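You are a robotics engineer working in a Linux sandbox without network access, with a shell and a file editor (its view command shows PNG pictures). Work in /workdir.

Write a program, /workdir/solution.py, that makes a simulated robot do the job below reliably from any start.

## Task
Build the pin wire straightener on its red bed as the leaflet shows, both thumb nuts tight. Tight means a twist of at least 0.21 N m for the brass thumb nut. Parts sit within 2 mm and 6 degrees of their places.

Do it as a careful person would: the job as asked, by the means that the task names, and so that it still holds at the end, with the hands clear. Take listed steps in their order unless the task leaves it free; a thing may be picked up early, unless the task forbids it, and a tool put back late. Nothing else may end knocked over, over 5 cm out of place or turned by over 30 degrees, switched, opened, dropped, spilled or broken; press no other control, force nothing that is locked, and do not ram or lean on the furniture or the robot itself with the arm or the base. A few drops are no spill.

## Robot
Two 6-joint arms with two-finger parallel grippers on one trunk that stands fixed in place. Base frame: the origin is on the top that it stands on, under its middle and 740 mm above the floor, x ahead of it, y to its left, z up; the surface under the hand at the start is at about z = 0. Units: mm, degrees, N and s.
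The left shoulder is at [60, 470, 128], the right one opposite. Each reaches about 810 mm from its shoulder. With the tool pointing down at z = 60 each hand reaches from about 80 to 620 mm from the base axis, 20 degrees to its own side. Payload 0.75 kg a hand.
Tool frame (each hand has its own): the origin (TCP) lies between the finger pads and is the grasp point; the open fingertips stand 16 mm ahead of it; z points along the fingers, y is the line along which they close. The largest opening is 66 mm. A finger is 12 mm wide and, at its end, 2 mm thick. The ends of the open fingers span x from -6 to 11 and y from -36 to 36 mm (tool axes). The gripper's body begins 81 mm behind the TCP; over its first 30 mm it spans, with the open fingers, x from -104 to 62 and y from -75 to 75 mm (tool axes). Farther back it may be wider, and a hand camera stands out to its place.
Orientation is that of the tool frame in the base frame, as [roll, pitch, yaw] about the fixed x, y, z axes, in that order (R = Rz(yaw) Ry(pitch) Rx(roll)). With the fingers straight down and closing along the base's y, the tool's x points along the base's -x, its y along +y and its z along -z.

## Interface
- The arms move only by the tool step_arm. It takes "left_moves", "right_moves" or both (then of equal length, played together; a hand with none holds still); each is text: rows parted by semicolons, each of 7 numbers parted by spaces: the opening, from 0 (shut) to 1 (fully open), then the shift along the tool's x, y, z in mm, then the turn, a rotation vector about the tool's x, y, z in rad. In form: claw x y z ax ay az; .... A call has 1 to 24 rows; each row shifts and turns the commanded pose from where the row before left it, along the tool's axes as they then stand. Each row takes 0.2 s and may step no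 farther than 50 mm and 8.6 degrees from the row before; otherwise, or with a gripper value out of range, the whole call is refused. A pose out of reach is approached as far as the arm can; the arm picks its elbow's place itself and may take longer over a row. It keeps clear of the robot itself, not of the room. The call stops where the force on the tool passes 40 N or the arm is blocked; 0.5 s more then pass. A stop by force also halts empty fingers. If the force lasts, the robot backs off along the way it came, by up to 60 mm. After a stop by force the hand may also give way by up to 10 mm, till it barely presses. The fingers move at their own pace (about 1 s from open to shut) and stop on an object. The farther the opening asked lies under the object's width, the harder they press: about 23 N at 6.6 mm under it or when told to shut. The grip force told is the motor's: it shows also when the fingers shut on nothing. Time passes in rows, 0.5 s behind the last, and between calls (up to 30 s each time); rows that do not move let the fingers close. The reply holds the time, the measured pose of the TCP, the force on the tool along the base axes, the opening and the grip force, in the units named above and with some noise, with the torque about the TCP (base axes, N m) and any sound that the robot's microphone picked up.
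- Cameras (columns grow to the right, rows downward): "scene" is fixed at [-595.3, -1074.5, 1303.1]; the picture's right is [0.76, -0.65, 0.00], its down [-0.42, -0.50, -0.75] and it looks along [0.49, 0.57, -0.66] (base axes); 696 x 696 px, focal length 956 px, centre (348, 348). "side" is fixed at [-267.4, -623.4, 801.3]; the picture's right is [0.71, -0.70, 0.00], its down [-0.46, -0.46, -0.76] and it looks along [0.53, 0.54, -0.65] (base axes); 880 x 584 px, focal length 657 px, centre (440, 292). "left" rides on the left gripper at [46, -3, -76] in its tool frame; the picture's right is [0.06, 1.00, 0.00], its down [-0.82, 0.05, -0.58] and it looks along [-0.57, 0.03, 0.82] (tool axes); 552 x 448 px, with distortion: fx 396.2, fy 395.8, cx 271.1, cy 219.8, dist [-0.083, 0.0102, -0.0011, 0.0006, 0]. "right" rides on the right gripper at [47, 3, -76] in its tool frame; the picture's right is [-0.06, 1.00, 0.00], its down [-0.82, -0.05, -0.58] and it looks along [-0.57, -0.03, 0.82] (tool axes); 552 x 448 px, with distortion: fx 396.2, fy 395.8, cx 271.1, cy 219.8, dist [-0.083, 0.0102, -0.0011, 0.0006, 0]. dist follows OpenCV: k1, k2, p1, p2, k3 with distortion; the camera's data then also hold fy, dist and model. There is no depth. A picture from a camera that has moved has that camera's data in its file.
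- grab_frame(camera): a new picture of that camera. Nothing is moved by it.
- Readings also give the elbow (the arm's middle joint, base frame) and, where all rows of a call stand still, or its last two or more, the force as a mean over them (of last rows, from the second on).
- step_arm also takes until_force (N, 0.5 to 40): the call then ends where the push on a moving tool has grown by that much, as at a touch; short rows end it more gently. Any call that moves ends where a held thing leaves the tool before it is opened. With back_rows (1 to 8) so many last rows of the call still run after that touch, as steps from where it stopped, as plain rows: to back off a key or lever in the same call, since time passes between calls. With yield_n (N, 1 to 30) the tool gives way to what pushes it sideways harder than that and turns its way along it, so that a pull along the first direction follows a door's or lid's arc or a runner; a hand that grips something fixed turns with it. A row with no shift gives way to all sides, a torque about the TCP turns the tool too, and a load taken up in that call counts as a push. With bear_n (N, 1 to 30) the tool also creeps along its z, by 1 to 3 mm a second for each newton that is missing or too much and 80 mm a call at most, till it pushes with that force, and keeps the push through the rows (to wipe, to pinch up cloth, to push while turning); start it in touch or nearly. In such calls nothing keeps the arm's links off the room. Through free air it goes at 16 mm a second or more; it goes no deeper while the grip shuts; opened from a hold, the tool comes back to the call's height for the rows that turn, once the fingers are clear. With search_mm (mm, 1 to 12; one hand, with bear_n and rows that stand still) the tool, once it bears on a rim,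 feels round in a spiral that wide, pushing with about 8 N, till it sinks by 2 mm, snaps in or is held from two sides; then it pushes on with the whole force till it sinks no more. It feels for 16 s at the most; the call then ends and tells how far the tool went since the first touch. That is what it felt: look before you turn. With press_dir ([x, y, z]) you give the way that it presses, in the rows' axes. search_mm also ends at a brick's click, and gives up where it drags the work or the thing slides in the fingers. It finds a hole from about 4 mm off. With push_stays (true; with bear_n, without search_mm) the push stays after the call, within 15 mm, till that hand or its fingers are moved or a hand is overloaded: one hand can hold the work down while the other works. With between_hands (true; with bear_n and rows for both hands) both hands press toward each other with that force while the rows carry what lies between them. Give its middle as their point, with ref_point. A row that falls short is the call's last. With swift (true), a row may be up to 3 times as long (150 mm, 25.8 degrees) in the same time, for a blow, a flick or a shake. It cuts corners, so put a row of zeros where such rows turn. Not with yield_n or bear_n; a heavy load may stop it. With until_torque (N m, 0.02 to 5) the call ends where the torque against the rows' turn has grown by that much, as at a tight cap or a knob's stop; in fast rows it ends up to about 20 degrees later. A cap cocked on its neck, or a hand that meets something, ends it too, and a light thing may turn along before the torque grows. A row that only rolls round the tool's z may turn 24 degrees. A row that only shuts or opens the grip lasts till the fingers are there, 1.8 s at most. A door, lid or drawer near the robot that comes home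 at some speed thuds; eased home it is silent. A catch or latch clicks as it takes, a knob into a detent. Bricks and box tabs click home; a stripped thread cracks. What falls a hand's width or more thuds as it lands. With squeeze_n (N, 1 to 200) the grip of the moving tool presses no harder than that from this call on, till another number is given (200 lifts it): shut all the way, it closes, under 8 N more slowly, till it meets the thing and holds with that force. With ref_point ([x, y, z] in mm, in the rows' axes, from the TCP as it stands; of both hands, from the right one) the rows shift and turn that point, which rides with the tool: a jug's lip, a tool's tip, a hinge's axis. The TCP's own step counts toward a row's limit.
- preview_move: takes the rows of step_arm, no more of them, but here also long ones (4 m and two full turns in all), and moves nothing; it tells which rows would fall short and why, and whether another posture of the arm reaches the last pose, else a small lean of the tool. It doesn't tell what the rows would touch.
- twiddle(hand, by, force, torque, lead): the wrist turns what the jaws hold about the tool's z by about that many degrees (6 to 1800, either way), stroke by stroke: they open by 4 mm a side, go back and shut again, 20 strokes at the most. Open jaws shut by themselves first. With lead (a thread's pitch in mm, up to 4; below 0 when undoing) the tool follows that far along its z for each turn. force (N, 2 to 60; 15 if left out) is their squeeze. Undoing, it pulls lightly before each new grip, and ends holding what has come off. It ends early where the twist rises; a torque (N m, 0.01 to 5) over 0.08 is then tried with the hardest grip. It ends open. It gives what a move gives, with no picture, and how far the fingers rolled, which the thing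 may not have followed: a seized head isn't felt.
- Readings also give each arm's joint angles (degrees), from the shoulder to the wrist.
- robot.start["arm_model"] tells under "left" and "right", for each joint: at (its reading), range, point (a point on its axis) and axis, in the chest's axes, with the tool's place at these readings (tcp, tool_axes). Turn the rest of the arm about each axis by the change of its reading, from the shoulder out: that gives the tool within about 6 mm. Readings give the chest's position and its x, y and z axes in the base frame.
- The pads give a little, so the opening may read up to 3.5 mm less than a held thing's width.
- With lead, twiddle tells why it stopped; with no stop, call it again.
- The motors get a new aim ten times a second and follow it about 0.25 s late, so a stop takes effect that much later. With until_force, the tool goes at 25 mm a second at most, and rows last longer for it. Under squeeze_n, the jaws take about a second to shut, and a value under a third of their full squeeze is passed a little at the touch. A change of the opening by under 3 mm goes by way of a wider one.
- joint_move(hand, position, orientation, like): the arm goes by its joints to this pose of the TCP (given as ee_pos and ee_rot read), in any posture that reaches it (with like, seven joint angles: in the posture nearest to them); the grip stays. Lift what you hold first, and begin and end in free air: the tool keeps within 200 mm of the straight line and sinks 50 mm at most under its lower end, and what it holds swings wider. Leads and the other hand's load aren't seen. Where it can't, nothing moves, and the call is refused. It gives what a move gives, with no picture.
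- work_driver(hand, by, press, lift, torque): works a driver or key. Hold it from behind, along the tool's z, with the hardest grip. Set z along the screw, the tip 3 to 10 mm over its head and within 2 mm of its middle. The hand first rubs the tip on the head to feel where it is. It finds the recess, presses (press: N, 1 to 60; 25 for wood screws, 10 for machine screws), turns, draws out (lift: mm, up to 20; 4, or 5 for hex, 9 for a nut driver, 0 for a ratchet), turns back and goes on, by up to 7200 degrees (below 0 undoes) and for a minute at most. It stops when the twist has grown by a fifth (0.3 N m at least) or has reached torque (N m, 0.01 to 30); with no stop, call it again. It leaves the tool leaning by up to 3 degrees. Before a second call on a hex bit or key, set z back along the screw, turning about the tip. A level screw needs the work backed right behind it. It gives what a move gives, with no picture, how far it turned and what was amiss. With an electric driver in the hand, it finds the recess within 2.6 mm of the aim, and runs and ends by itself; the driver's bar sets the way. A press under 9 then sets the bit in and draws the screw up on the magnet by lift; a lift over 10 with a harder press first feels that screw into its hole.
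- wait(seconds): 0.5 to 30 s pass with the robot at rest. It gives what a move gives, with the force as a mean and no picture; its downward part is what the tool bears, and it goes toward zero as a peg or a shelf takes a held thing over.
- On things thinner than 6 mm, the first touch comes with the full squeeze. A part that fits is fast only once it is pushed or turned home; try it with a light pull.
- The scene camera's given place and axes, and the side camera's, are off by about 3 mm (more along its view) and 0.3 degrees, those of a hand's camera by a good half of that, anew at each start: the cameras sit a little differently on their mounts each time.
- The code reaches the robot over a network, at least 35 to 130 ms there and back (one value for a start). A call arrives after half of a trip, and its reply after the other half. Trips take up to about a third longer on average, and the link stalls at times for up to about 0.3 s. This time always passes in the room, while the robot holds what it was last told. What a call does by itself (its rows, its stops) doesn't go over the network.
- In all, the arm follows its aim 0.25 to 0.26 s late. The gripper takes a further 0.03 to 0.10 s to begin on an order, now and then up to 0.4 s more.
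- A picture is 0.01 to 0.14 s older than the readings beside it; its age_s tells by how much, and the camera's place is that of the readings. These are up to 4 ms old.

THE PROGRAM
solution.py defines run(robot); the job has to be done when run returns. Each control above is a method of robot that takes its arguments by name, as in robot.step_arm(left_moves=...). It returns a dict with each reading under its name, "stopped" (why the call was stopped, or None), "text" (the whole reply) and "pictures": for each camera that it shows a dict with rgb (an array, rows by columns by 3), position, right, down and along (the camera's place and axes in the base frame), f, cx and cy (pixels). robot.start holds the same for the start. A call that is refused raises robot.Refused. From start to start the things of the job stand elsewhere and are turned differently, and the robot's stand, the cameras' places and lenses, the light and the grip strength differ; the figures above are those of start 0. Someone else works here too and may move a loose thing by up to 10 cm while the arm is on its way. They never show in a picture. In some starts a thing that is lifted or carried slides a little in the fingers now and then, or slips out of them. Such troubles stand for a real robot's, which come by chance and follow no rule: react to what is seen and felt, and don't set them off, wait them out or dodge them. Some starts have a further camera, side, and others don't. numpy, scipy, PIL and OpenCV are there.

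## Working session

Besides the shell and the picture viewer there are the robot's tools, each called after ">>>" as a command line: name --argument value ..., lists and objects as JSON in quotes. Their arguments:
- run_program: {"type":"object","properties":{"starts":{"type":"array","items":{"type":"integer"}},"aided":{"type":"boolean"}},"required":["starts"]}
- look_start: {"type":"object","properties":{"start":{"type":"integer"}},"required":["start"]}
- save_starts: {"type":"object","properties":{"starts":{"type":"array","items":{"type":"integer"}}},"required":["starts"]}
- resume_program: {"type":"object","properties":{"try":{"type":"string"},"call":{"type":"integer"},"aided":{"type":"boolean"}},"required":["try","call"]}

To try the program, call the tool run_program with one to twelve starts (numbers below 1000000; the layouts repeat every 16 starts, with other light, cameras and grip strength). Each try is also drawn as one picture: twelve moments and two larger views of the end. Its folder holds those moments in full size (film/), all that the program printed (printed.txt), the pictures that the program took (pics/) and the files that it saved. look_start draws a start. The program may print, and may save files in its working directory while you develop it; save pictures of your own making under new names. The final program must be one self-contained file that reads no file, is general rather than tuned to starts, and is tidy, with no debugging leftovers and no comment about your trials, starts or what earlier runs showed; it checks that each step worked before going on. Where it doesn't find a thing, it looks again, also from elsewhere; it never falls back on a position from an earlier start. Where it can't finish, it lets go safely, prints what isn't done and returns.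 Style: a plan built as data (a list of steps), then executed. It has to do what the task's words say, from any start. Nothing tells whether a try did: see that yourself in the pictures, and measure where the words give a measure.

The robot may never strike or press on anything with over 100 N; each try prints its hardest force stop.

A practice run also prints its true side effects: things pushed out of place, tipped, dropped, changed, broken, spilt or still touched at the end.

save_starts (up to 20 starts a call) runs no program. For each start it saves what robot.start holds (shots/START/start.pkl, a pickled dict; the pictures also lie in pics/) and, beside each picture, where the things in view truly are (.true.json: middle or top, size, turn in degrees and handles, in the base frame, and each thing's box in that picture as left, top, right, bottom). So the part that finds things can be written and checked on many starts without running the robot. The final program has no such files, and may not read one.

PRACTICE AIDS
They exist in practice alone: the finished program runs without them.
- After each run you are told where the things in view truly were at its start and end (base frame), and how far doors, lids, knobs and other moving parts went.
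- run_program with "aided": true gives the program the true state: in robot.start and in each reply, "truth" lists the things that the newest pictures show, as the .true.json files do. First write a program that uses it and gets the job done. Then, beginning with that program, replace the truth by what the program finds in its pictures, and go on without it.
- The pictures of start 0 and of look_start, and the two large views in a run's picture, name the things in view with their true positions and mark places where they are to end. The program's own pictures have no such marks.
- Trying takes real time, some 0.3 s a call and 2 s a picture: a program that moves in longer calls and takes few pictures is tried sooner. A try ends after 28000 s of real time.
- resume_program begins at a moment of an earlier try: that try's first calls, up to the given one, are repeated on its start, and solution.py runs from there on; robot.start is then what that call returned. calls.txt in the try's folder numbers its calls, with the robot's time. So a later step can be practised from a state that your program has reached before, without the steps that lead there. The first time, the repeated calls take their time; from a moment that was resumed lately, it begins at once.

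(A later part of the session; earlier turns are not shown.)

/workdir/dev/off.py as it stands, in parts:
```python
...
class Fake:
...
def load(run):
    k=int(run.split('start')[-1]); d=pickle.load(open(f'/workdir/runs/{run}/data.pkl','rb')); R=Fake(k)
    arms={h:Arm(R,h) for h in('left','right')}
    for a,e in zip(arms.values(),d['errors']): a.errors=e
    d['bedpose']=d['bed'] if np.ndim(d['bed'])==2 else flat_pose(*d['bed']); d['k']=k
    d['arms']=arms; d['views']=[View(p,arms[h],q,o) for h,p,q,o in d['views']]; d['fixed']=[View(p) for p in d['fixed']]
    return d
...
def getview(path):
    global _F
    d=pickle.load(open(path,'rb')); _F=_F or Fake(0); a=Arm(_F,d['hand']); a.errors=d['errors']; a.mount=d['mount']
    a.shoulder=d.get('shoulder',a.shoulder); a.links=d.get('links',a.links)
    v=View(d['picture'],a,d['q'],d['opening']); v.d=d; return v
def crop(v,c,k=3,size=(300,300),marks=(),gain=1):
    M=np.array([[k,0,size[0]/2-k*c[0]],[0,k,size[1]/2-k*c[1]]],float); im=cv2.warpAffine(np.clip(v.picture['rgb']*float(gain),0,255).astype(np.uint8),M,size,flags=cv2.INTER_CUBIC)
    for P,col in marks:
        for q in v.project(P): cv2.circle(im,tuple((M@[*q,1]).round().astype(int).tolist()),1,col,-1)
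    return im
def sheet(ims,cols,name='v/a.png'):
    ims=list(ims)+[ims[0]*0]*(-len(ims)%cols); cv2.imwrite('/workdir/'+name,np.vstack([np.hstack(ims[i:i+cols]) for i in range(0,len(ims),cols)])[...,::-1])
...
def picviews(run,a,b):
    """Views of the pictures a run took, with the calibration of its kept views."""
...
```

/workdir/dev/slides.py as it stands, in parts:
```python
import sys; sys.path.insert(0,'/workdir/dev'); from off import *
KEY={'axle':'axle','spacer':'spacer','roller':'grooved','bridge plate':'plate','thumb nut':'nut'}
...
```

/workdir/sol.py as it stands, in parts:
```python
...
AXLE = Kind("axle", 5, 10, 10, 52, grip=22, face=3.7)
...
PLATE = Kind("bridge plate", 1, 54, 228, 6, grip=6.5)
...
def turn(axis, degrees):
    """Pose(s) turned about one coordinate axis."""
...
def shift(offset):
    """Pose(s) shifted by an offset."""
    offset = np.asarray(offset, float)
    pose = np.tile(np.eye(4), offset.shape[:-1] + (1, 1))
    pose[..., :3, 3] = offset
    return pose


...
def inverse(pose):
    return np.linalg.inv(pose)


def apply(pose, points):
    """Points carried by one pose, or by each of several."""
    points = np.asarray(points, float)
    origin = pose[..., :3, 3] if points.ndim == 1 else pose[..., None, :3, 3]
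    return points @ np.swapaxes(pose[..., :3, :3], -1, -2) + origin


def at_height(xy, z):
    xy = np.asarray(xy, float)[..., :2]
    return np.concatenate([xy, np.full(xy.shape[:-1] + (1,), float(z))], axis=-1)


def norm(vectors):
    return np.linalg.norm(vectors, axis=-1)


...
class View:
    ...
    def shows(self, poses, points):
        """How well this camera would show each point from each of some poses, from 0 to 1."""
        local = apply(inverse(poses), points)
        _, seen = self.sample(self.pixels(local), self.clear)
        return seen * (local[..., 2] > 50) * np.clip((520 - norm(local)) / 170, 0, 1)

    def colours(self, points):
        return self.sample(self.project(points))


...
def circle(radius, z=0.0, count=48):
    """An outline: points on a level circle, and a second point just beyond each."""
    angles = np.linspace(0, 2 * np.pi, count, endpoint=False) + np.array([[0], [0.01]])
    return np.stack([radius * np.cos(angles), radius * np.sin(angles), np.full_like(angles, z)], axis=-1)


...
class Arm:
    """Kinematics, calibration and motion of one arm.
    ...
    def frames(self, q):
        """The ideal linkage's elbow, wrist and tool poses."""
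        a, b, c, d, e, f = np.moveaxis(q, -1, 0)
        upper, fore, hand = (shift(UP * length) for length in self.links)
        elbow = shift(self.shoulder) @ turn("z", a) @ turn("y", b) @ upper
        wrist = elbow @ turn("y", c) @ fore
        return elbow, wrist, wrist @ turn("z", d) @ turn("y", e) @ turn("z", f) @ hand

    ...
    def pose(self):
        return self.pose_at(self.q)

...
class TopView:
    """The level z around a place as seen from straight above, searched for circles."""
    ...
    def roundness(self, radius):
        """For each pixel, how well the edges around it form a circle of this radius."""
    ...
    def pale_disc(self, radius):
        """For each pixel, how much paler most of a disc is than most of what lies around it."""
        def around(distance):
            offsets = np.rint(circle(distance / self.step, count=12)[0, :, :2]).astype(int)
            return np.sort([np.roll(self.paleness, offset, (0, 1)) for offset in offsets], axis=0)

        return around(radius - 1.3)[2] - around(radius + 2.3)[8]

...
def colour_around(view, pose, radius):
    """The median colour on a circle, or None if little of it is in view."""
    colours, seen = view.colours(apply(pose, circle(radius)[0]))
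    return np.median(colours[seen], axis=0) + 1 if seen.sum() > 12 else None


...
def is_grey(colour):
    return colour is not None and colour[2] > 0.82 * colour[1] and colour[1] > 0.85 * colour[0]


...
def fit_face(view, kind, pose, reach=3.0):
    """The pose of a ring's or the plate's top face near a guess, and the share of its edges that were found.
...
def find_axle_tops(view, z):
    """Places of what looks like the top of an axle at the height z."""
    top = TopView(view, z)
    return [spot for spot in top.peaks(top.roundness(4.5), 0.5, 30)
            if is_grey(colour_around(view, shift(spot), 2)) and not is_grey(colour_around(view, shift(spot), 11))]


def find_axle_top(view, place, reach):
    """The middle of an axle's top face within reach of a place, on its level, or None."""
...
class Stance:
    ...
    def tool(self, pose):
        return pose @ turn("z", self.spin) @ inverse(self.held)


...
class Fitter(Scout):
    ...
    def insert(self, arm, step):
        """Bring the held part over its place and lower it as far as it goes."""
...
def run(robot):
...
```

View /workdir/start0/pics/000_side.png

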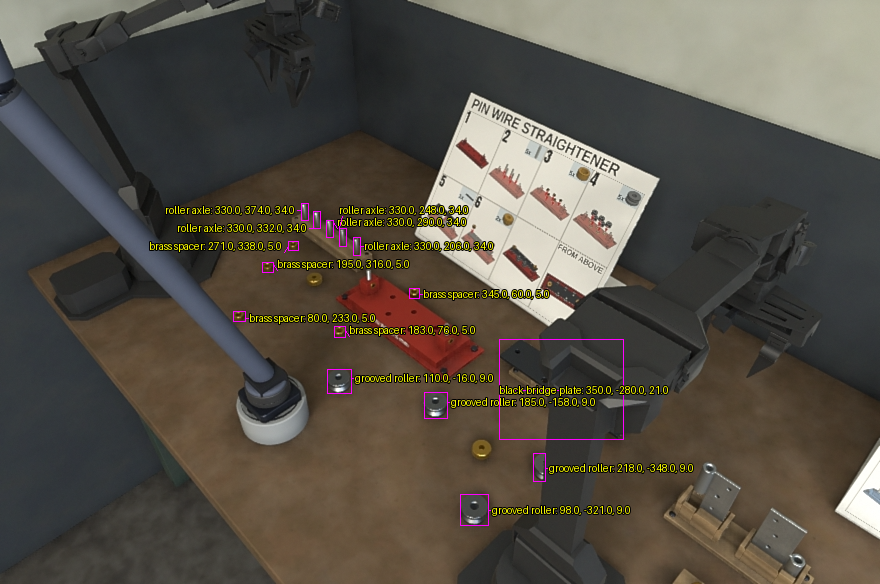

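```bash
cd /workdir && cat > /tmp/t5.py <<'E'
import sys; sys.path.insert(0,'/workdir/dev'); from off import *
vs=picviews('015_start54',728,760); ims=[]
for v in vs[:6]:
    sh=v.arm.shoulder; pts=[(circle(r,0,90)[0]+[sh[0],sh[1],z],c) for r,z,c in((68,90,(0,255,0)),(92,9,(255,255,0)),(140,0,(255,0,0)))]
    im=crop(v,[276,224],0.9,(497,403),pts,gain=1.8); cv2.putText(im,str(v.n),(3,14),0,0.5,(255,255,0),1); ims.append(im)
sheet(ims,3)
E
cd /tmp/w; python3 /tmp/t5.py
```

```text
(no output)
```

View /workdir/v/a.png

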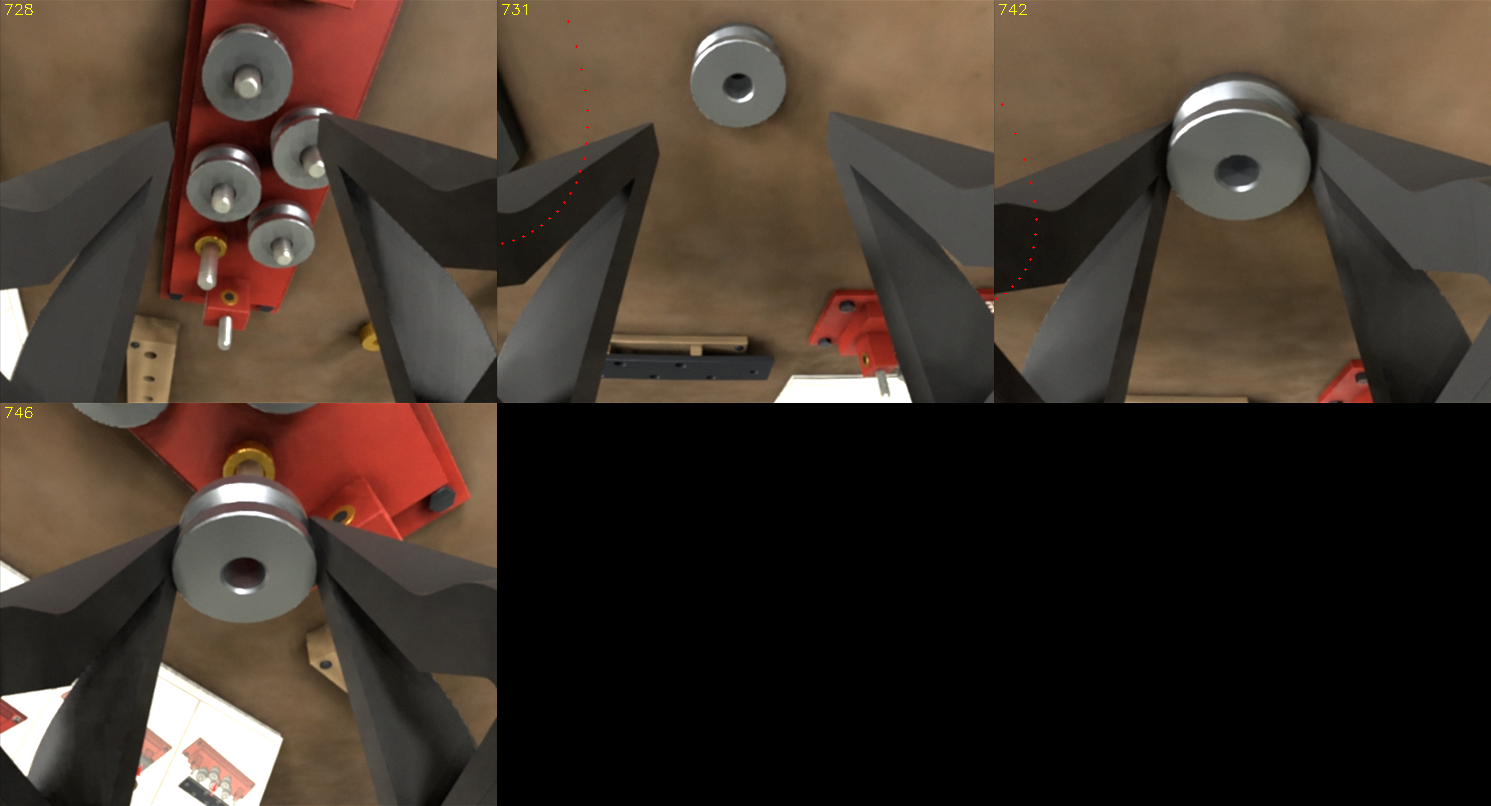

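```bash
cd /workdir && sed -i "s/728,760/812,850/; s/vs\[:6\]/vs[:3]/" /tmp/t5.py && cd /tmp/w && python3 /tmp/t5.py; ls /workdir/runs/015_start54/pics | grep png | awk -F_ '$1>790 && $1<860' | tr '\n' ' '
```

```text
791_right.png 803_right.png 809_right.png 819_right.png 823_right.png 843_right.png 846_right.png 857_right.png 
```

View /workdir/v/a.png

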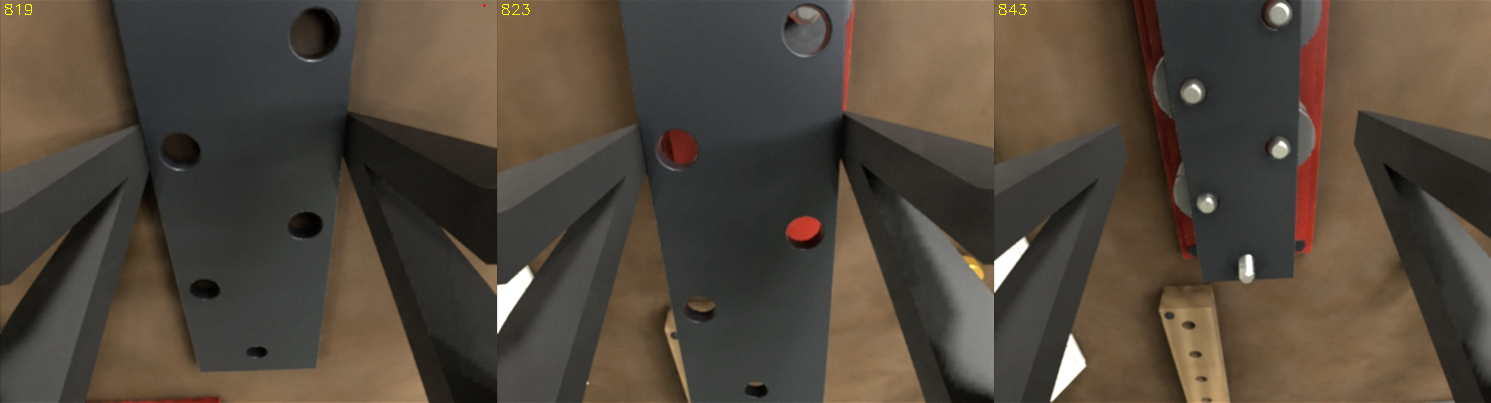

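```bash
cd /workdir && sed -i "s/812,850/783,792/" /tmp/t5.py && cd /tmp/w && python3 /tmp/t5.py; python3 - <<'E'
import cv2,numpy as np
a=cv2.imread('/workdir/v/a.png'); s=cv2.imread('/workdir/shots/0/pics/000_scene.png') if 0 else cv2.imread('/workdir/start0/pics/000_scene.png')
import glob
f=sorted(glob.glob('/workdir/shots/8/pics/*scene.png'))[0]; s=cv2.imread(f)
c=cv2.resize(np.clip(s[330:600,300:600]*2.2,0,255).astype(np.uint8),None,fx=2.2,fy=2.2,interpolation=cv2.INTER_CUBIC)
d=cv2.resize(np.clip(s[130:400,40:340]*2.2,0,255).astype(np.uint8),None,fx=2.2,fy=2.2,interpolation=cv2.INTER_CUBIC)
b=np.hstack([c,d]); b=np.hstack([b,np.zeros((b.shape[0],a.shape[1]-b.shape[1],3),np.uint8)])
cv2.imwrite('/workdir/v/a.png',np.vstack([a,b]))
E
```

```text
(no output)
```

View /workdir/v/a.png

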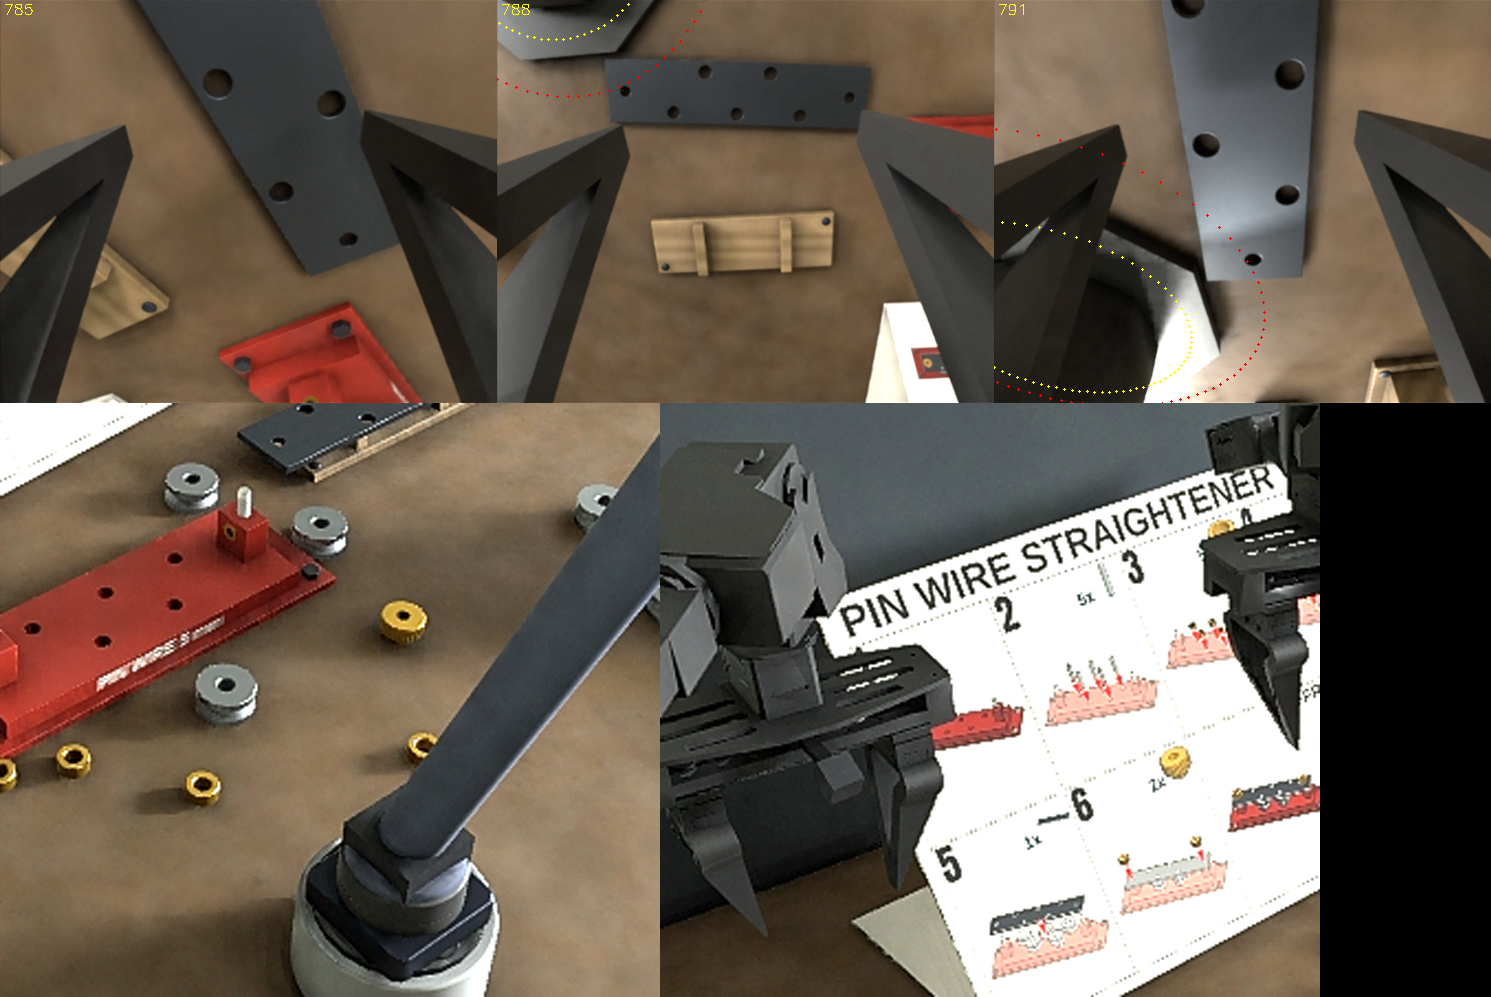

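```bash
cd /workdir && cat > /tmp/t6.py <<'E'
import sys; sys.path.insert(0,'/workdir/dev'); from off import *
for run in('015_start50','015_start48','014_start34'):
    h0=None
    for f in sorted(glob.glob(f'/workdir/runs/{run}/view_*plate.pkl')):
        v=getview(f)
        if 'held' not in v.d: continue
        h0=v.d['held'] if h0 is None else h0
        P=v.tool@h0; piv=shift([0,0,-3])
        fits=[fit_face(v,PLATE,P@piv@turn('x',p)@inverse(piv)@shift([0,y,0]),4) for p in range(-21,10,3) for y in(-3,0,3)]
        S,q=max(fits,key=lambda x:x[1]); c=inverse(P)@S
        out=''
        if 'bed' in v.d:
            W=inverse(v.d['bed'])@S; out=' ends '+str(apply(W,[[0,-98,-6],[0,98,-6]]).ravel().round(1))
        print(run[-2:],f.split('/')[-1][5:15],round(q,2),c[:3,3].round(1),np.degrees(Rotation.from_matrix(c[:3,:3]).as_rotvec()).round(1),out)
E
cd /tmp/w; python3 /tmp/t6.py; cd /workdir; for k in 49 51 52 53 57 58 61; do awk '/STEP put the bridge/{f=1} /STEP put the thumb/{f=0} f' runs/015_start$k/out.txt | awk '/hover/{g=1} g' | grep sink | sed -E 's/.*sink \[ *(\S+) +(\S+) +(\S+) *\] \[(.*), (.*), (.*)\]/(\1,\2,\3|\6)/' | tr '\n' ' '; echo; done
```

```text
50 0725_shut_ 0.98 [-0.  -0.2  0.1] [-0.  0. -0.] 
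50 0729_hover 0.98 [ 0.  -0.2  0.1] [0.1 0.  0.1]  ends [  4.  -94.3  91.3   5.3 101.7  89.6]
50 0739_stall 0.98 [-0.1  0.1 -0.2] [0.1 0.  0. ]  ends [  0.9 -97.   66.8   1.1  99.   67.3]
50 0743_hover 0.91 [ 0.   0.3 -0.8] [-5.   0.   0.1]  ends [ -2.5 -98.1  86.1  -0.6  96.9  66.7]
50 0768_stall 0.93 [ 0.  -1.4 -0.2] [-5.4  0.   0.4]  ends [  0.9 -97.6  57.9  -0.3  98.4  57.8]
50 0773_hover 0.53 [-0.4 -0.6 -1.7] [-16.5   0.    0.1]  ends [ -7.2 -96.1 100.4  -4.8  95.9  61.1]
50 0785_stall 0.49 [-1.2 -3.2 -1.1] [-8.5 -0.  -0.6]  ends [   0.4 -100.1   69.4    3.9   95.6   60.1]
50 0788_hover 0.45 [0.  2.9 1. ] [ 0.7  0.  -0.4]  ends [ -0.4 -92.1  71.3   2.2 102.8  91.8]
50 0805_stall 0.64 [-1.1 -4.5 -0.5] [-12.7  -0.2  -2.2]  ends [ -6.1 -99.6  71.5   3.4  94.9  48.6]
50 0810_slip_ 0.34 [-2.4  0.1  0.8] [0.5 0.  0.2] 
48 0957_shut_ 0.96 [ 0.  -0.3  0.5] [-0.4  0.   0.1] 
48 0961_hover 0.92 [-0.1  0.1 -0.3] [ 0.3 -0.  -0.1]  ends [  1.9 -95.3  89.    2.3 100.7  89.5]
48 0980_stall 0.94 [-0.1 -0.4  0.6] [-0.8  0.   0.1]  ends [  0.8 -97.9  68.6   0.7  98.1  66.9]
48 0984_hover 0.94 [-0.   0.2 -0.3] [-0. -0. -0.]  ends [ -1.  -98.6  80.3  -0.6  97.3  78.4]
34 0757_shut_ 0.98 [ 0.  -0.1  0. ] [-0. -0.  0.] 
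34 0761_hover 0.95 [ 0.1 -0.7  0.3] [ 0.5  0.  -0.1]  ends [  2.5 -96.2  90.4   2.9  99.8  91.4]
34 0769_stall 0.97 [ 0.  -0.7  0.3] [ 0.2 -0.  -0. ]  ends [  0.5 -98.3  68.3   0.8  97.7  67.7]
34 0773_hover 0.96 [ 0.  -0.4  0.1] [ 0.4 -0.  -0.1]  ends [  0.8 -98.3  79.8   1.3  97.6  77.5]
(0.27,-1.45,6.47|-4.0) (0.84,-0.36,5.88|-4.5) (1.05,0.1,5.49|-4.5) (0.08,0.39,4.3|-4.0) (-0.08,-0.36,1.48|-2.8) (-0.19,-0.03,-0.82|-3.7) (-0.02,0.2,9.46|-3.7) (0.18,-0.24,3.04|-2.8) (-0.25,-0.34,-0.06|-3.6) 
(0.17,-0.42,4.65|-4.1) (-0.25,0.07,2.86|-3.6) (-0.31,1.12,0.45|-4.9) (-0.83,0.5,11.22|-4.3) (0.01,0.5,8.69|1.8) (0.1,0.66,6.2|-0.2) (-1.02,0.03,5.65|-1.4) (-0.47,0.02,1.24|-1.8) (-0.68,-0.24,-0.84|-0.9) 
(0.21,-0.88,6.83|-4.6) (1.03,-0.22,6.35|-4.8) (1.13,0.13,3.64|-4.4) (-0.07,-0.17,0.26|-4.7) (0.68,0.3,12.95|-3.5) (0.73,-0.59,7.88|-3.3) (0.12,0.27,4.48|-4.3) (-0.27,0.02,0.21|0.5) 
(-0.3,-1.85,7.82|-4.3) (0.62,1.09,4.92|-4.5) (0.1,0.54,2.1|-4.8) (-0.81,0.62,-1.47|-4.8) (0.63,-0.73,9.84|-2.6) (0.37,-0.48,5.43|-3.3) (0.21,-0.14,1.55|-3.4) (0.3,0.36,0.76|5.9) 
(-0.42,0.88,4.95|-6.0) (-0.09,0.44,3.17|-5.4) (0.,0.44,3.27|-4.8) (-0.41,0.45,2.96|-3.5) (-0.4,0.45,2.36|-4.0) (-0.67,0.31,1.25|-3.3) (-0.11,0.3,-0.31|-2.8) (-0.59,0.06,9.68|-3.0) (-0.77,0.18,5.68|-3.7) (0.45,0.46,0.5|-0.3) 
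(-0.21,0.93,5.57|-4.1) (-0.52,0.07,3.59|-4.3) (0.55,0.23,2.09|-4.1) (-0.11,-0.1,0.07|-4.4) (0.67,-0.09,11.22|-3.5) (0.79,0.25,8.12|-3.6) (-0.2,0.26,2.97|-2.8) (-0.18,0.14,-0.61|-2.9) 
(1.16,0.3,6.41|-4.8) (0.43,0.03,4.87|-2.7) (-1.16,-1.,2.12|-4.0) (0.02,0.48,1.13|-4.3) (0.11,-0.24,-0.77|-3.2) (0.06,-0.8,10.32|-3.9) (-0.02,-0.04,6.03|-4.0) (-0.23,-0.6,0.2|0.7) 
```

```bash
cd /workdir
grep -E "search|TROUBLE|STEP" runs/015_start61/out.txt | head -75 | cut -c1-90 | awk 'NR<=14 || NR>=66'; cat > /tmp/t7.py <<'E'
import sys; sys.path.insert(0,'/workdir/dev'); from off import *
vs=picviews('015_start61',0,330); T=np.array([(380,490+y) for y in(-84,-42,0,42,84)])
for v in vs:
    if v.arm.hand!='left': continue
    P=at_height(T,60); sh=v.shows(v.pose[None],P)[0]
    if sh.max()>0:
        sp=np.reshape(find_axle_tops(v,60),(-1,3)); d=norm(sp[:,None]-P).min(axis=0) if len(sp) else np.full(5,99)
        print(v.n,v.pose[:3,3].round(),sh.round(1),np.minimum(d,99).round(),len(sp))
E
cd /tmp/w; python3 /tmp/t7.py | head -30
```

```text
[74 119]  search right [ 153.27 -122.17  235.  ] 60.6 ['axle', 'spacer']
[78 128]  search left [208.59 618.59 235.  ] 50.9 ['axle', 'spacer']
[81 135]  search left [570.1 470.1 235. ] 46.9 ['axle', 'spacer']
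[84 142]  search left [ 60.1 260.1 235. ] 37.0 ['axle']
[88 150]  search right [ 367.69 -162.31  235.  ] 34.6 ['axle']
[91 155]  search right [  60.1 -109.9  235. ] 25.9 ['axle']
[96 168]  search left [261.63 671.63 235.  ] 23.8 ['axle']
[100 178]  search left [371.87 650.1  235.  ] 20.7 ['axle']
[103 185]  search left [114.45 267.26 235.  ] 14.9 ['axle']
[107 195]  search right [ 501.77 -214.9   235.  ] 14.5 ['axle']
[110 200]  search right [ 133.86 -194.61  235.  ] 10.4 ['axle']
[115 212]  search left [208.59 618.59 235.  ] 10.0 ['axle']
[119 222]  search left [501.77 215.1  235.  ] 11.6 ['axle']
[122 228]  search left [480.28 582.69 235.  ] 9.5 ['axle']
[298 647]  search right [ 133.86 -194.61  235.  ] 23.9 ['axle']
[302 655]  search left [114.45 267.26 235.  ] 18.4 ['axle']
[305 662]  search left [480.28 582.69 235.  ] 24.7 ['axle']
[305 662] TROUBLE no axle is to be seen
[308 668]  search left [345.1 470.1 235. ] 92.6 ['axle']
[311 676]  search left [192.1  -22.52 235.  ] 86.3 ['axle']
[315 686]  search left [552.72 602.1  235.  ] 68.4 []
[315 686] STEP put the axle at (17.5, -56) on the bed [372.16 408.86  60.  ] 9.33 ('left',
[355 727] STEP put the axle at (-17.5, -28) on the bed [372.26 450.86  60.  ] 9.32 ('left'
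[398 766] STEP put the axle at (17.5, 0) on the bed [372.36 492.86  60.  ] 9.31 ('left', 0
0 [256. 445. 427.] [0.8 0.8 0.8 0.7 0.7] [ 9.  9.  8.  9. 10.] 10
93 [183. 615. 315.] [0. 0. 1. 1. 1.] [89. 48.  9.  9.  8.] 3
120 [348. 652. 317.] [0. 0. 0. 0. 1.] [99. 99. 87. 46.  8.] 2
146 [457. 595. 315.] [0. 1. 1. 1. 0.] [88. 46.  8. 39. 80.] 1
153 [413. 689. 319.] [0. 0. 0. 1. 1.] [99. 88. 46.  8.  8.] 2
193 [439. 714. 315.] [0.7 0.9 1.  1.  1. ] [ 8. 37. 79. 99. 99.] 1
218 [348. 493. 316.] [1. 1. 1. 1. 0.] [ 5.  8.  9. 39. 80.] 7
222 [577. 593. 320.] [0. 0. 0. 0. 1.] [99. 99. 87. 45.  8.] 1
257 [457. 593. 317.] [0. 1. 1. 1. 0.] [88. 46.  8. 40. 81.] 1
260 [338. 491. 321.] [1. 1. 1. 1. 0.] [ 4.  8.  9. 39. 81.] 8
268 [578. 593. 305.] [0. 0. 0. 0. 1.] [99. 99. 87. 45.  8.] 1
299 [107. 253. 319.] [0.7 0.6 0.  0.  0. ] [10. 10. 41. 82. 99.] 3
303 [458. 589. 313.] [0. 1. 1. 1. 0.] [88. 46.  8. 39. 81.] 1
306 [339. 493. 320.] [1. 1. 1. 1. 0.] [ 5.  8.  8. 39. 81.] 7
313 [579. 594. 311.] [0. 0. 0. 0. 1.] [99. 99. 87. 46.  8.] 1
```

```bash
cd /workdir && cat > /tmp/t8.py <<'E'
import sys; sys.path.insert(0,'/workdir/dev'); from off import *
D=[]
for run in sorted(glob.glob('/workdir/runs/015_start*')):
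    fs=sorted(glob.glob(run+'/view_*done_roller.pkl')); out=[]
    for f in fs[-5:]:
        v=getview(f); g=v.d['part'][:3,3]+[0,0,11]; top=find_axle_top(v,g,5)
        if top is not None: d=(top-g)[:2]; D.append(d); out.append(d.round(1))
    print(run[-2:],*out)
D=np.array(D); print(D.mean(0),D.std(0))
E
cd /tmp/w; python3 /tmp/t8.py
```

```text
48 [ 0.  -0.2] [0.2 0.6] [-0.6 -1.4] [-1.  -0.4] [-0.2 -1.6]
49 [-0.  -1.6] [-0.4 -1. ] [-1.2 -1. ] [ 0.2 -0. ] [-0.  -1.4]
50 [ 0.8 -0.8] [-1.4 -0.2] [-1.2  0.2] [-0.8 -1.4] [ 1.2 -0. ]
51 [-0.2  0.6] [-0.4 -0.2] [ 0.  -0.8] [-0.   1.2] [0.8 2. ]
52 [-0.6  0.6] [-0.   0.2] [0.4 0.8] [-0.4 -0.8] [0.6 0.4]
53 [ 1.6 -1.8] [ 1.4 -1.2] [ 3.8 -0.4] [-1.2 -1. ] [-1.  -1.4]
54 [0.8 1.4] [-3.2  0.6] [-1.2 -0.2] [-0.6  0.4] [0.6 1.8]
55 [1.4 1. ] [-0.6  0.8] [0.2 0.6] [-0.4 -1. ] [ 0.4 -0.8]
56 [-1.4  0.2] [-1.4 -1. ] [-0.2 -2.2] [ 1.4 -0.8]
57 [ 0.2 -2. ] [-0.4 -0.6] [-1.6 -1.8] [-2.2 -1.2] [-0.6 -0.4]
58 [ 0.2 -0.2] [0.6 0.6] [ 0.8 -0.4] [-0.2  0.2] [ 0.8 -0.2]
61 [1.6 0.6] [-0.6 -0.4] [ 0.6 -1. ] [ 0.8 -0. ] [1.  0.2]
[-0.05 -0.3 ] [1.08 0.94]
```

```bash
cd /workdir && cat > /tmp/t7.py <<'E'
import sys; sys.path.insert(0,'/workdir/dev'); from off import *
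vs=[v for v in picviews('015_start61',0,330) if v.n in(93,146,193,218,299,153)]; P=at_height([(372.3,492.9+y) for y in(-84,-42,0,42,84)],60); ims=[]
for v in vs:
    top=TopView(v,60); R=top.roundness(4.5); D=top.pale_disc(AXLE.face); out=[]
    for p in P:
        m=norm(top.grid-p)<4; 
        if m.any() and v.colours(p[None])[1][0]: out.append((round(float(R[m].max()),2),round(float(D[m].max()),2),int(is_grey(colour_around(v,shift(top.grid[m][R[m].argmax()]),2))),int(is_grey(colour_around(v,shift(p),11)))))
    print(v.n,out)
    ims.append(crop(v,[276,224],0.9,(497,403),[(P+[0,0,12],(0,255,0))],gain=1.3))
sheet(ims,3)
E
cd /tmp/w; python3 /tmp/t7.py
```

```text
93 [(0.75, 0.44, 1, 0), (0.77, 0.5, 1, 0), (0.75, 0.41, 1, 0)]
146 [(0.84, 0.52, 1, 0)]
153 [(0.82, 0.45, 1, 0), (0.73, 0.4, 1, 0)]
193 [(0.81, 0.65, 1, 0), (0.88, 0.59, 1, 1), (0.91, 0.58, 1, 1), (0.87, 0.46, 1, 1), (0.85, 0.49, 1, 1)]
218 [(0.85, 0.32, 1, 0), (0.87, 0.34, 1, 0), (0.74, 0.28, 1, 0), (0.38, 0.35, 1, 0)]
299 [(0.65, 0.33, 1, 0), (0.57, 0.29, 1, 0)]
```

View /workdir/v/a.png

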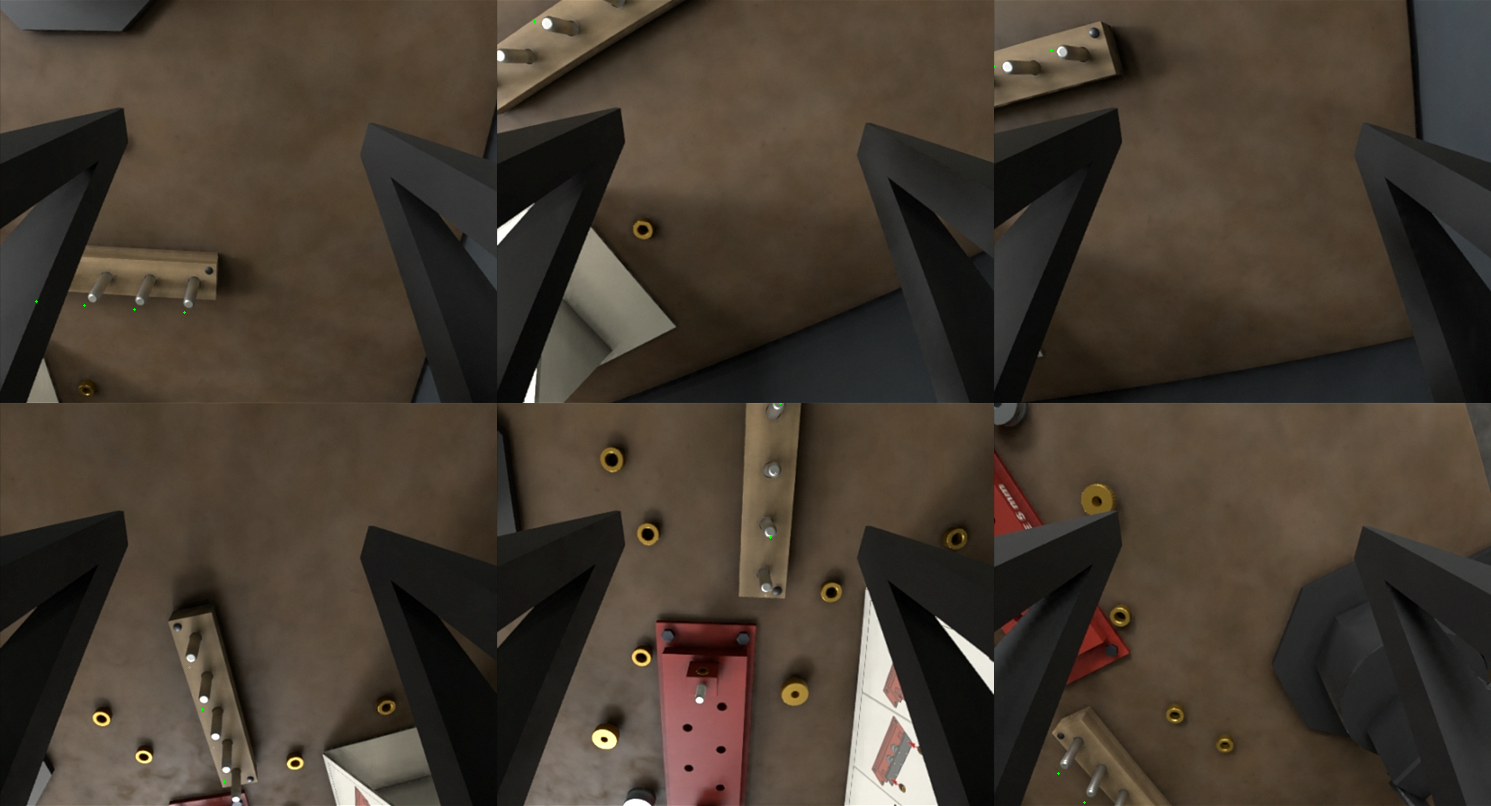

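```bash
cd /workdir && grep -E "^\[(74[2-9]|750) " runs/015_start54/out.txt | cut -c1-120; for k in 53 61; do awk '/STEP put the bridge/{f=1} /STEP put the thumb/{f=0} f' runs/015_start$k/out.txt | grep -E "relay|grip|swing|STEP|sight" | cut -c1-120; done; grep -h " foot " runs/015_start*/out.txt | grep -v 015_start56 | awk '$4>0.5{print $5}' | sort -n | awk '{a[NR]=$1} END{print a[1],a[2],a[3],a[int(NR*.1)],a[int(NR/2)],a[int(NR*.9)],a[NR-2],a[NR-1],a[NR],NR}'
```

```text
[742 943]    centre 1.5 14.78 2.5
[743 944]    centre 0.72 7.39 1.3
[744 945]    centre 1.0 3.24 1.7
[745 946]    centre 0.31 0.44 1.7
[746 947]    sink [-0.02  0.34  4.7 ] [0.3, 0.5, 1.9]
[747 948]    sink [ 0.64 -0.45  0.72] [-3.6, -3.7, 24.9]
[749 950]     > step_arm {} :: stopped in row 1 (right hand): the held thing left the tool; the commanded pose is now th
[750 951]   grip True 0.0 25.6 [-4.07 -1.46 -7.33]
[765 911] STEP put the bridge plate at (0, 0) on the bed [ 393.08 -178.23   24.  ] inf None
[765 911]   relay [240. -80.   6.] 30.0 10.67 19.31
[765 911]   relay [200. -40.   6.] 0.0 10.13 14.01
[765 911]   relay [200. -40.   6.] 30.0 10.57 13.96
[765 911]   relay [200.  20.   6.] 0.0 11.52 10.59
[765 911]   swing right [ 393.06 -181.47   89.6 ] 0 0.0 25.0
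[769 922]   sight bridge plate [ 393.08 -178.23   24.  ] [ 393.42 -179.54   23.61] 0.96
[777 931]   grip True 54.0 25.5 [1.38 0.22 2.05]
[780 934]   swing right [200.52  20.16  59.79] 2 0.0 25.0
[792 949] STEP put the bridge plate at (0, 0) on the bed [200.  20.   6.] 10.59 ('left', 0, 0, 0)
[792 949]   swing right [ 299.9 -440.1  260. ] 0 0.0 25.0
[793 953]   swing left [200.  17.  71.] 0 0.0 25.0
[796 958]   sight bridge plate [200.  20.   6.] [199.03  22.53   5.68] 0.97
[806 968]   grip True 53.7 25.2 [-1.52  0.66 -1.61]
[810 973]   swing left [323.45 105.92 107.43] 2 0.0 25.0
[884 1264] STEP put the bridge plate at (0, 0) on the bed [398.38 -73.65  24.  ] inf None
[884 1264]   relay [240.  20.   6.] 30.0 14.5 10.57
[884 1264]   relay [220.  60.   6.] 0.0 16.27 10.76
[884 1264]   relay [260. -40.   6.] 30.0 13.53 16.01
[884 1264]   relay [220.   0.   6.] 0.0 12.95 10.75
[884 1264]   swing left [300.1 440.1 260. ] 0 0.0 25.0
[886 1273]   swing right [398.41 -76.89  89.6 ] 0 0.0 25.0
[889 1278]   sight bridge plate [398.38 -73.65  24.  ] [398.29 -74.99  22.82] 0.93
[897 1286]   grip True 53.7 33.1 [-1.02 -0.02  1.28]
[901 1291]   swing right [219.56   2.14  60.96] 2 0.0 25.0
[913 1306] STEP put the bridge plate at (0, 0) on the bed [220.   0.   6.] 10.75 ('left', 0, 0, 0)
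[913 1306]   swing right [ 300.1 -439.9  260. ] 0 0.0 25.0
[914 1310]   swing left [220.  -3.  71.] 0 0.0 25.0
[917 1314]   sight bridge plate [220.   0.   6.] [219.84   1.06   5.99] 0.99
[926 1324]   grip True 54.1 32.9 [ 2.04 -1.14 -0.75]
[930 1329]   swing left [325.84 213.8  106.32] 2 0.0 25.0
-6.4 -1.5 -1.4 -1.1 -0.4 0.2 0.6 0.7 5.9 68
```

```bash
cd /workdir && for k in 49 51 53 54 58; do echo == $k; awk '/STEP/{s=$6" "$7} /foot|hover/{h=$0} /STALL/{print s,"|",$1,$NF,"| last:",p,"|",h} {if($3=="sink"||$3=="centre")p=$3" "$4" "$5" "$6" "$7" "$NF}' runs/015_start$k/out.txt | cut -c1-170; done; grep -H " foot " runs/015_start*/out.txt | awk '$4>0.5 && ($5<-2)' | cut -c1-90
```

```text
== 49
axle at | [161 0.73 | last: sink [ 1.57 -0.82 5.23] 7.5] | [150 263]   foot 0.86 -0.1 66
thumb nut | [983 -1.12 | last: sink [ 0.66 -1.11 3.38] 7.2] | [967 1130]   hover [ 0.   -0.01  0.  ] [ 0.  0. -0.] 0.99
== 51
axle at | [165 0.72 | last: sink [-1.22 -1.47 5.22] [1.5, 7.3] | [158 305]   foot 0.73 -0.7 65
axle at | [184 -1.56 | last: sink [ 1.02 -1.32 2.94] 5.9] | [173 317]   foot 0.7 -1.1 65
axle at | [205 0.71 | last: sink [-0.26 -0.62 5.21] [-2.6, 6.9] | [198 337]   foot 0.74 0.7 69
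== 53
thumb nut | [1055 -0.88 | last: sink [ 0.01 -0.83 3.62] 8.1] | [1047 1243]   hover [-0.35 -0.11  0.  ] [-0. -0. -0.] 1.0
== 54
axle at | [152 -1.36 | last: sink [ 0.84 -0.19 3.14] 5.7] | [145 265]   foot 0.66 -0.0 54
thumb nut | [923 -1.31 | last: sink [ 0.04 -0.2 3.19] 6.2] | [916 1172]   hover [-0.02  0.01  0.  ] [ 0. -0.  0.] 0.92
== 58
axle at | [221 -1.86 | last: sink [ 1.09 -0.29 2.64] 7.7] | [213 406]   foot 0.81 -0.0 66
axle at | [320 0.28 | last: sink [-1.98 -1.01 4.78] [-0.5, 5.9] | [314 500]   foot 0.67 -0.9 65
roller at | [829 1.49 | last: sink [0.59 0.3 5.99] [-1.2, 6.7] | [812 1006]   hover [ 0.09 -0.12  0.  ] [0. 0. 0.] 0.82
runs/015_start56/out.txt:[191 279]   foot 0.63 -6.4 67
```

```bash
cd /workdir && cat > /tmp/t9.py <<'E'
import sys; sys.path.insert(0,'/workdir/dev'); from off import *
A={h:Arm(Fake(0),h) for h in('left','right')}; R=[]
for run in sorted(glob.glob('/workdir/runs/015_start*')):
    T=pickle.load(open(run+'/trace.pkl','rb'))
    for i in range(1,len(T)-3):
        p,t=T[i-1],T[i]
        if p['hand']!=t['hand'] or p['F'][2]<=5: continue
        a=A[t['hand']]; z0=a.frames(p['q'])[2][:3,3]; aim=a.frames(t['aim']+p['lag'])[2][:3,3]-z0
        if abs(aim[2]-p['F'][2]/2)<0.3 and norm(aim[:2])<0.8:
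            R.append((norm(z0[:2]-a.shoulder[:2]),p['F'][2],aim[2],t['F'][2],a.frames(t['q'])[2][2,3]-z0[2]))
R=np.array(R)
for lo,hi in((150,250),(250,350),(350,450),(450,520),(520,700)):
    for flo,fhi in((5,9),(9,50)):
        m=(R[:,0]>=lo)&(R[:,0]<hi)&(R[:,1]>=flo)&(R[:,1]<fhi)
        if m.any(): print(lo,hi,m.sum(),'push %.1f raise %.1f after %.1f moved %.1f'%tuple(R[m,1:].mean(0)),'max moved %.1f'%R[m,4].max())
E
cd /tmp/w; python3 /tmp/t9.py
```

```text
150 250 7 push 7.4 raise 3.7 after -0.2 moved 0.5 max moved 1.7
150 250 11 push 14.7 raise 7.4 after -2.8 moved 1.6 max moved 5.1
250 350 12 push 7.1 raise 3.6 after 1.5 moved -0.0 max moved 0.1
250 350 8 push 13.4 raise 6.7 after -0.7 moved 0.1 max moved 0.4
350 450 18 push 7.0 raise 3.5 after 3.0 moved 0.0 max moved 0.1
350 450 9 push 10.1 raise 5.1 after 1.4 moved -0.0 max moved 0.1
450 520 44 push 6.6 raise 3.3 after 2.7 moved -0.0 max moved 0.3
450 520 11 push 10.9 raise 5.5 after 2.5 moved 0.1 max moved 0.6
520 700 57 push 6.6 raise 3.3 after 3.5 moved -0.1 max moved 0.2
520 700 14 push 10.5 raise 5.3 after 4.2 moved 0.0 max moved 0.2
```

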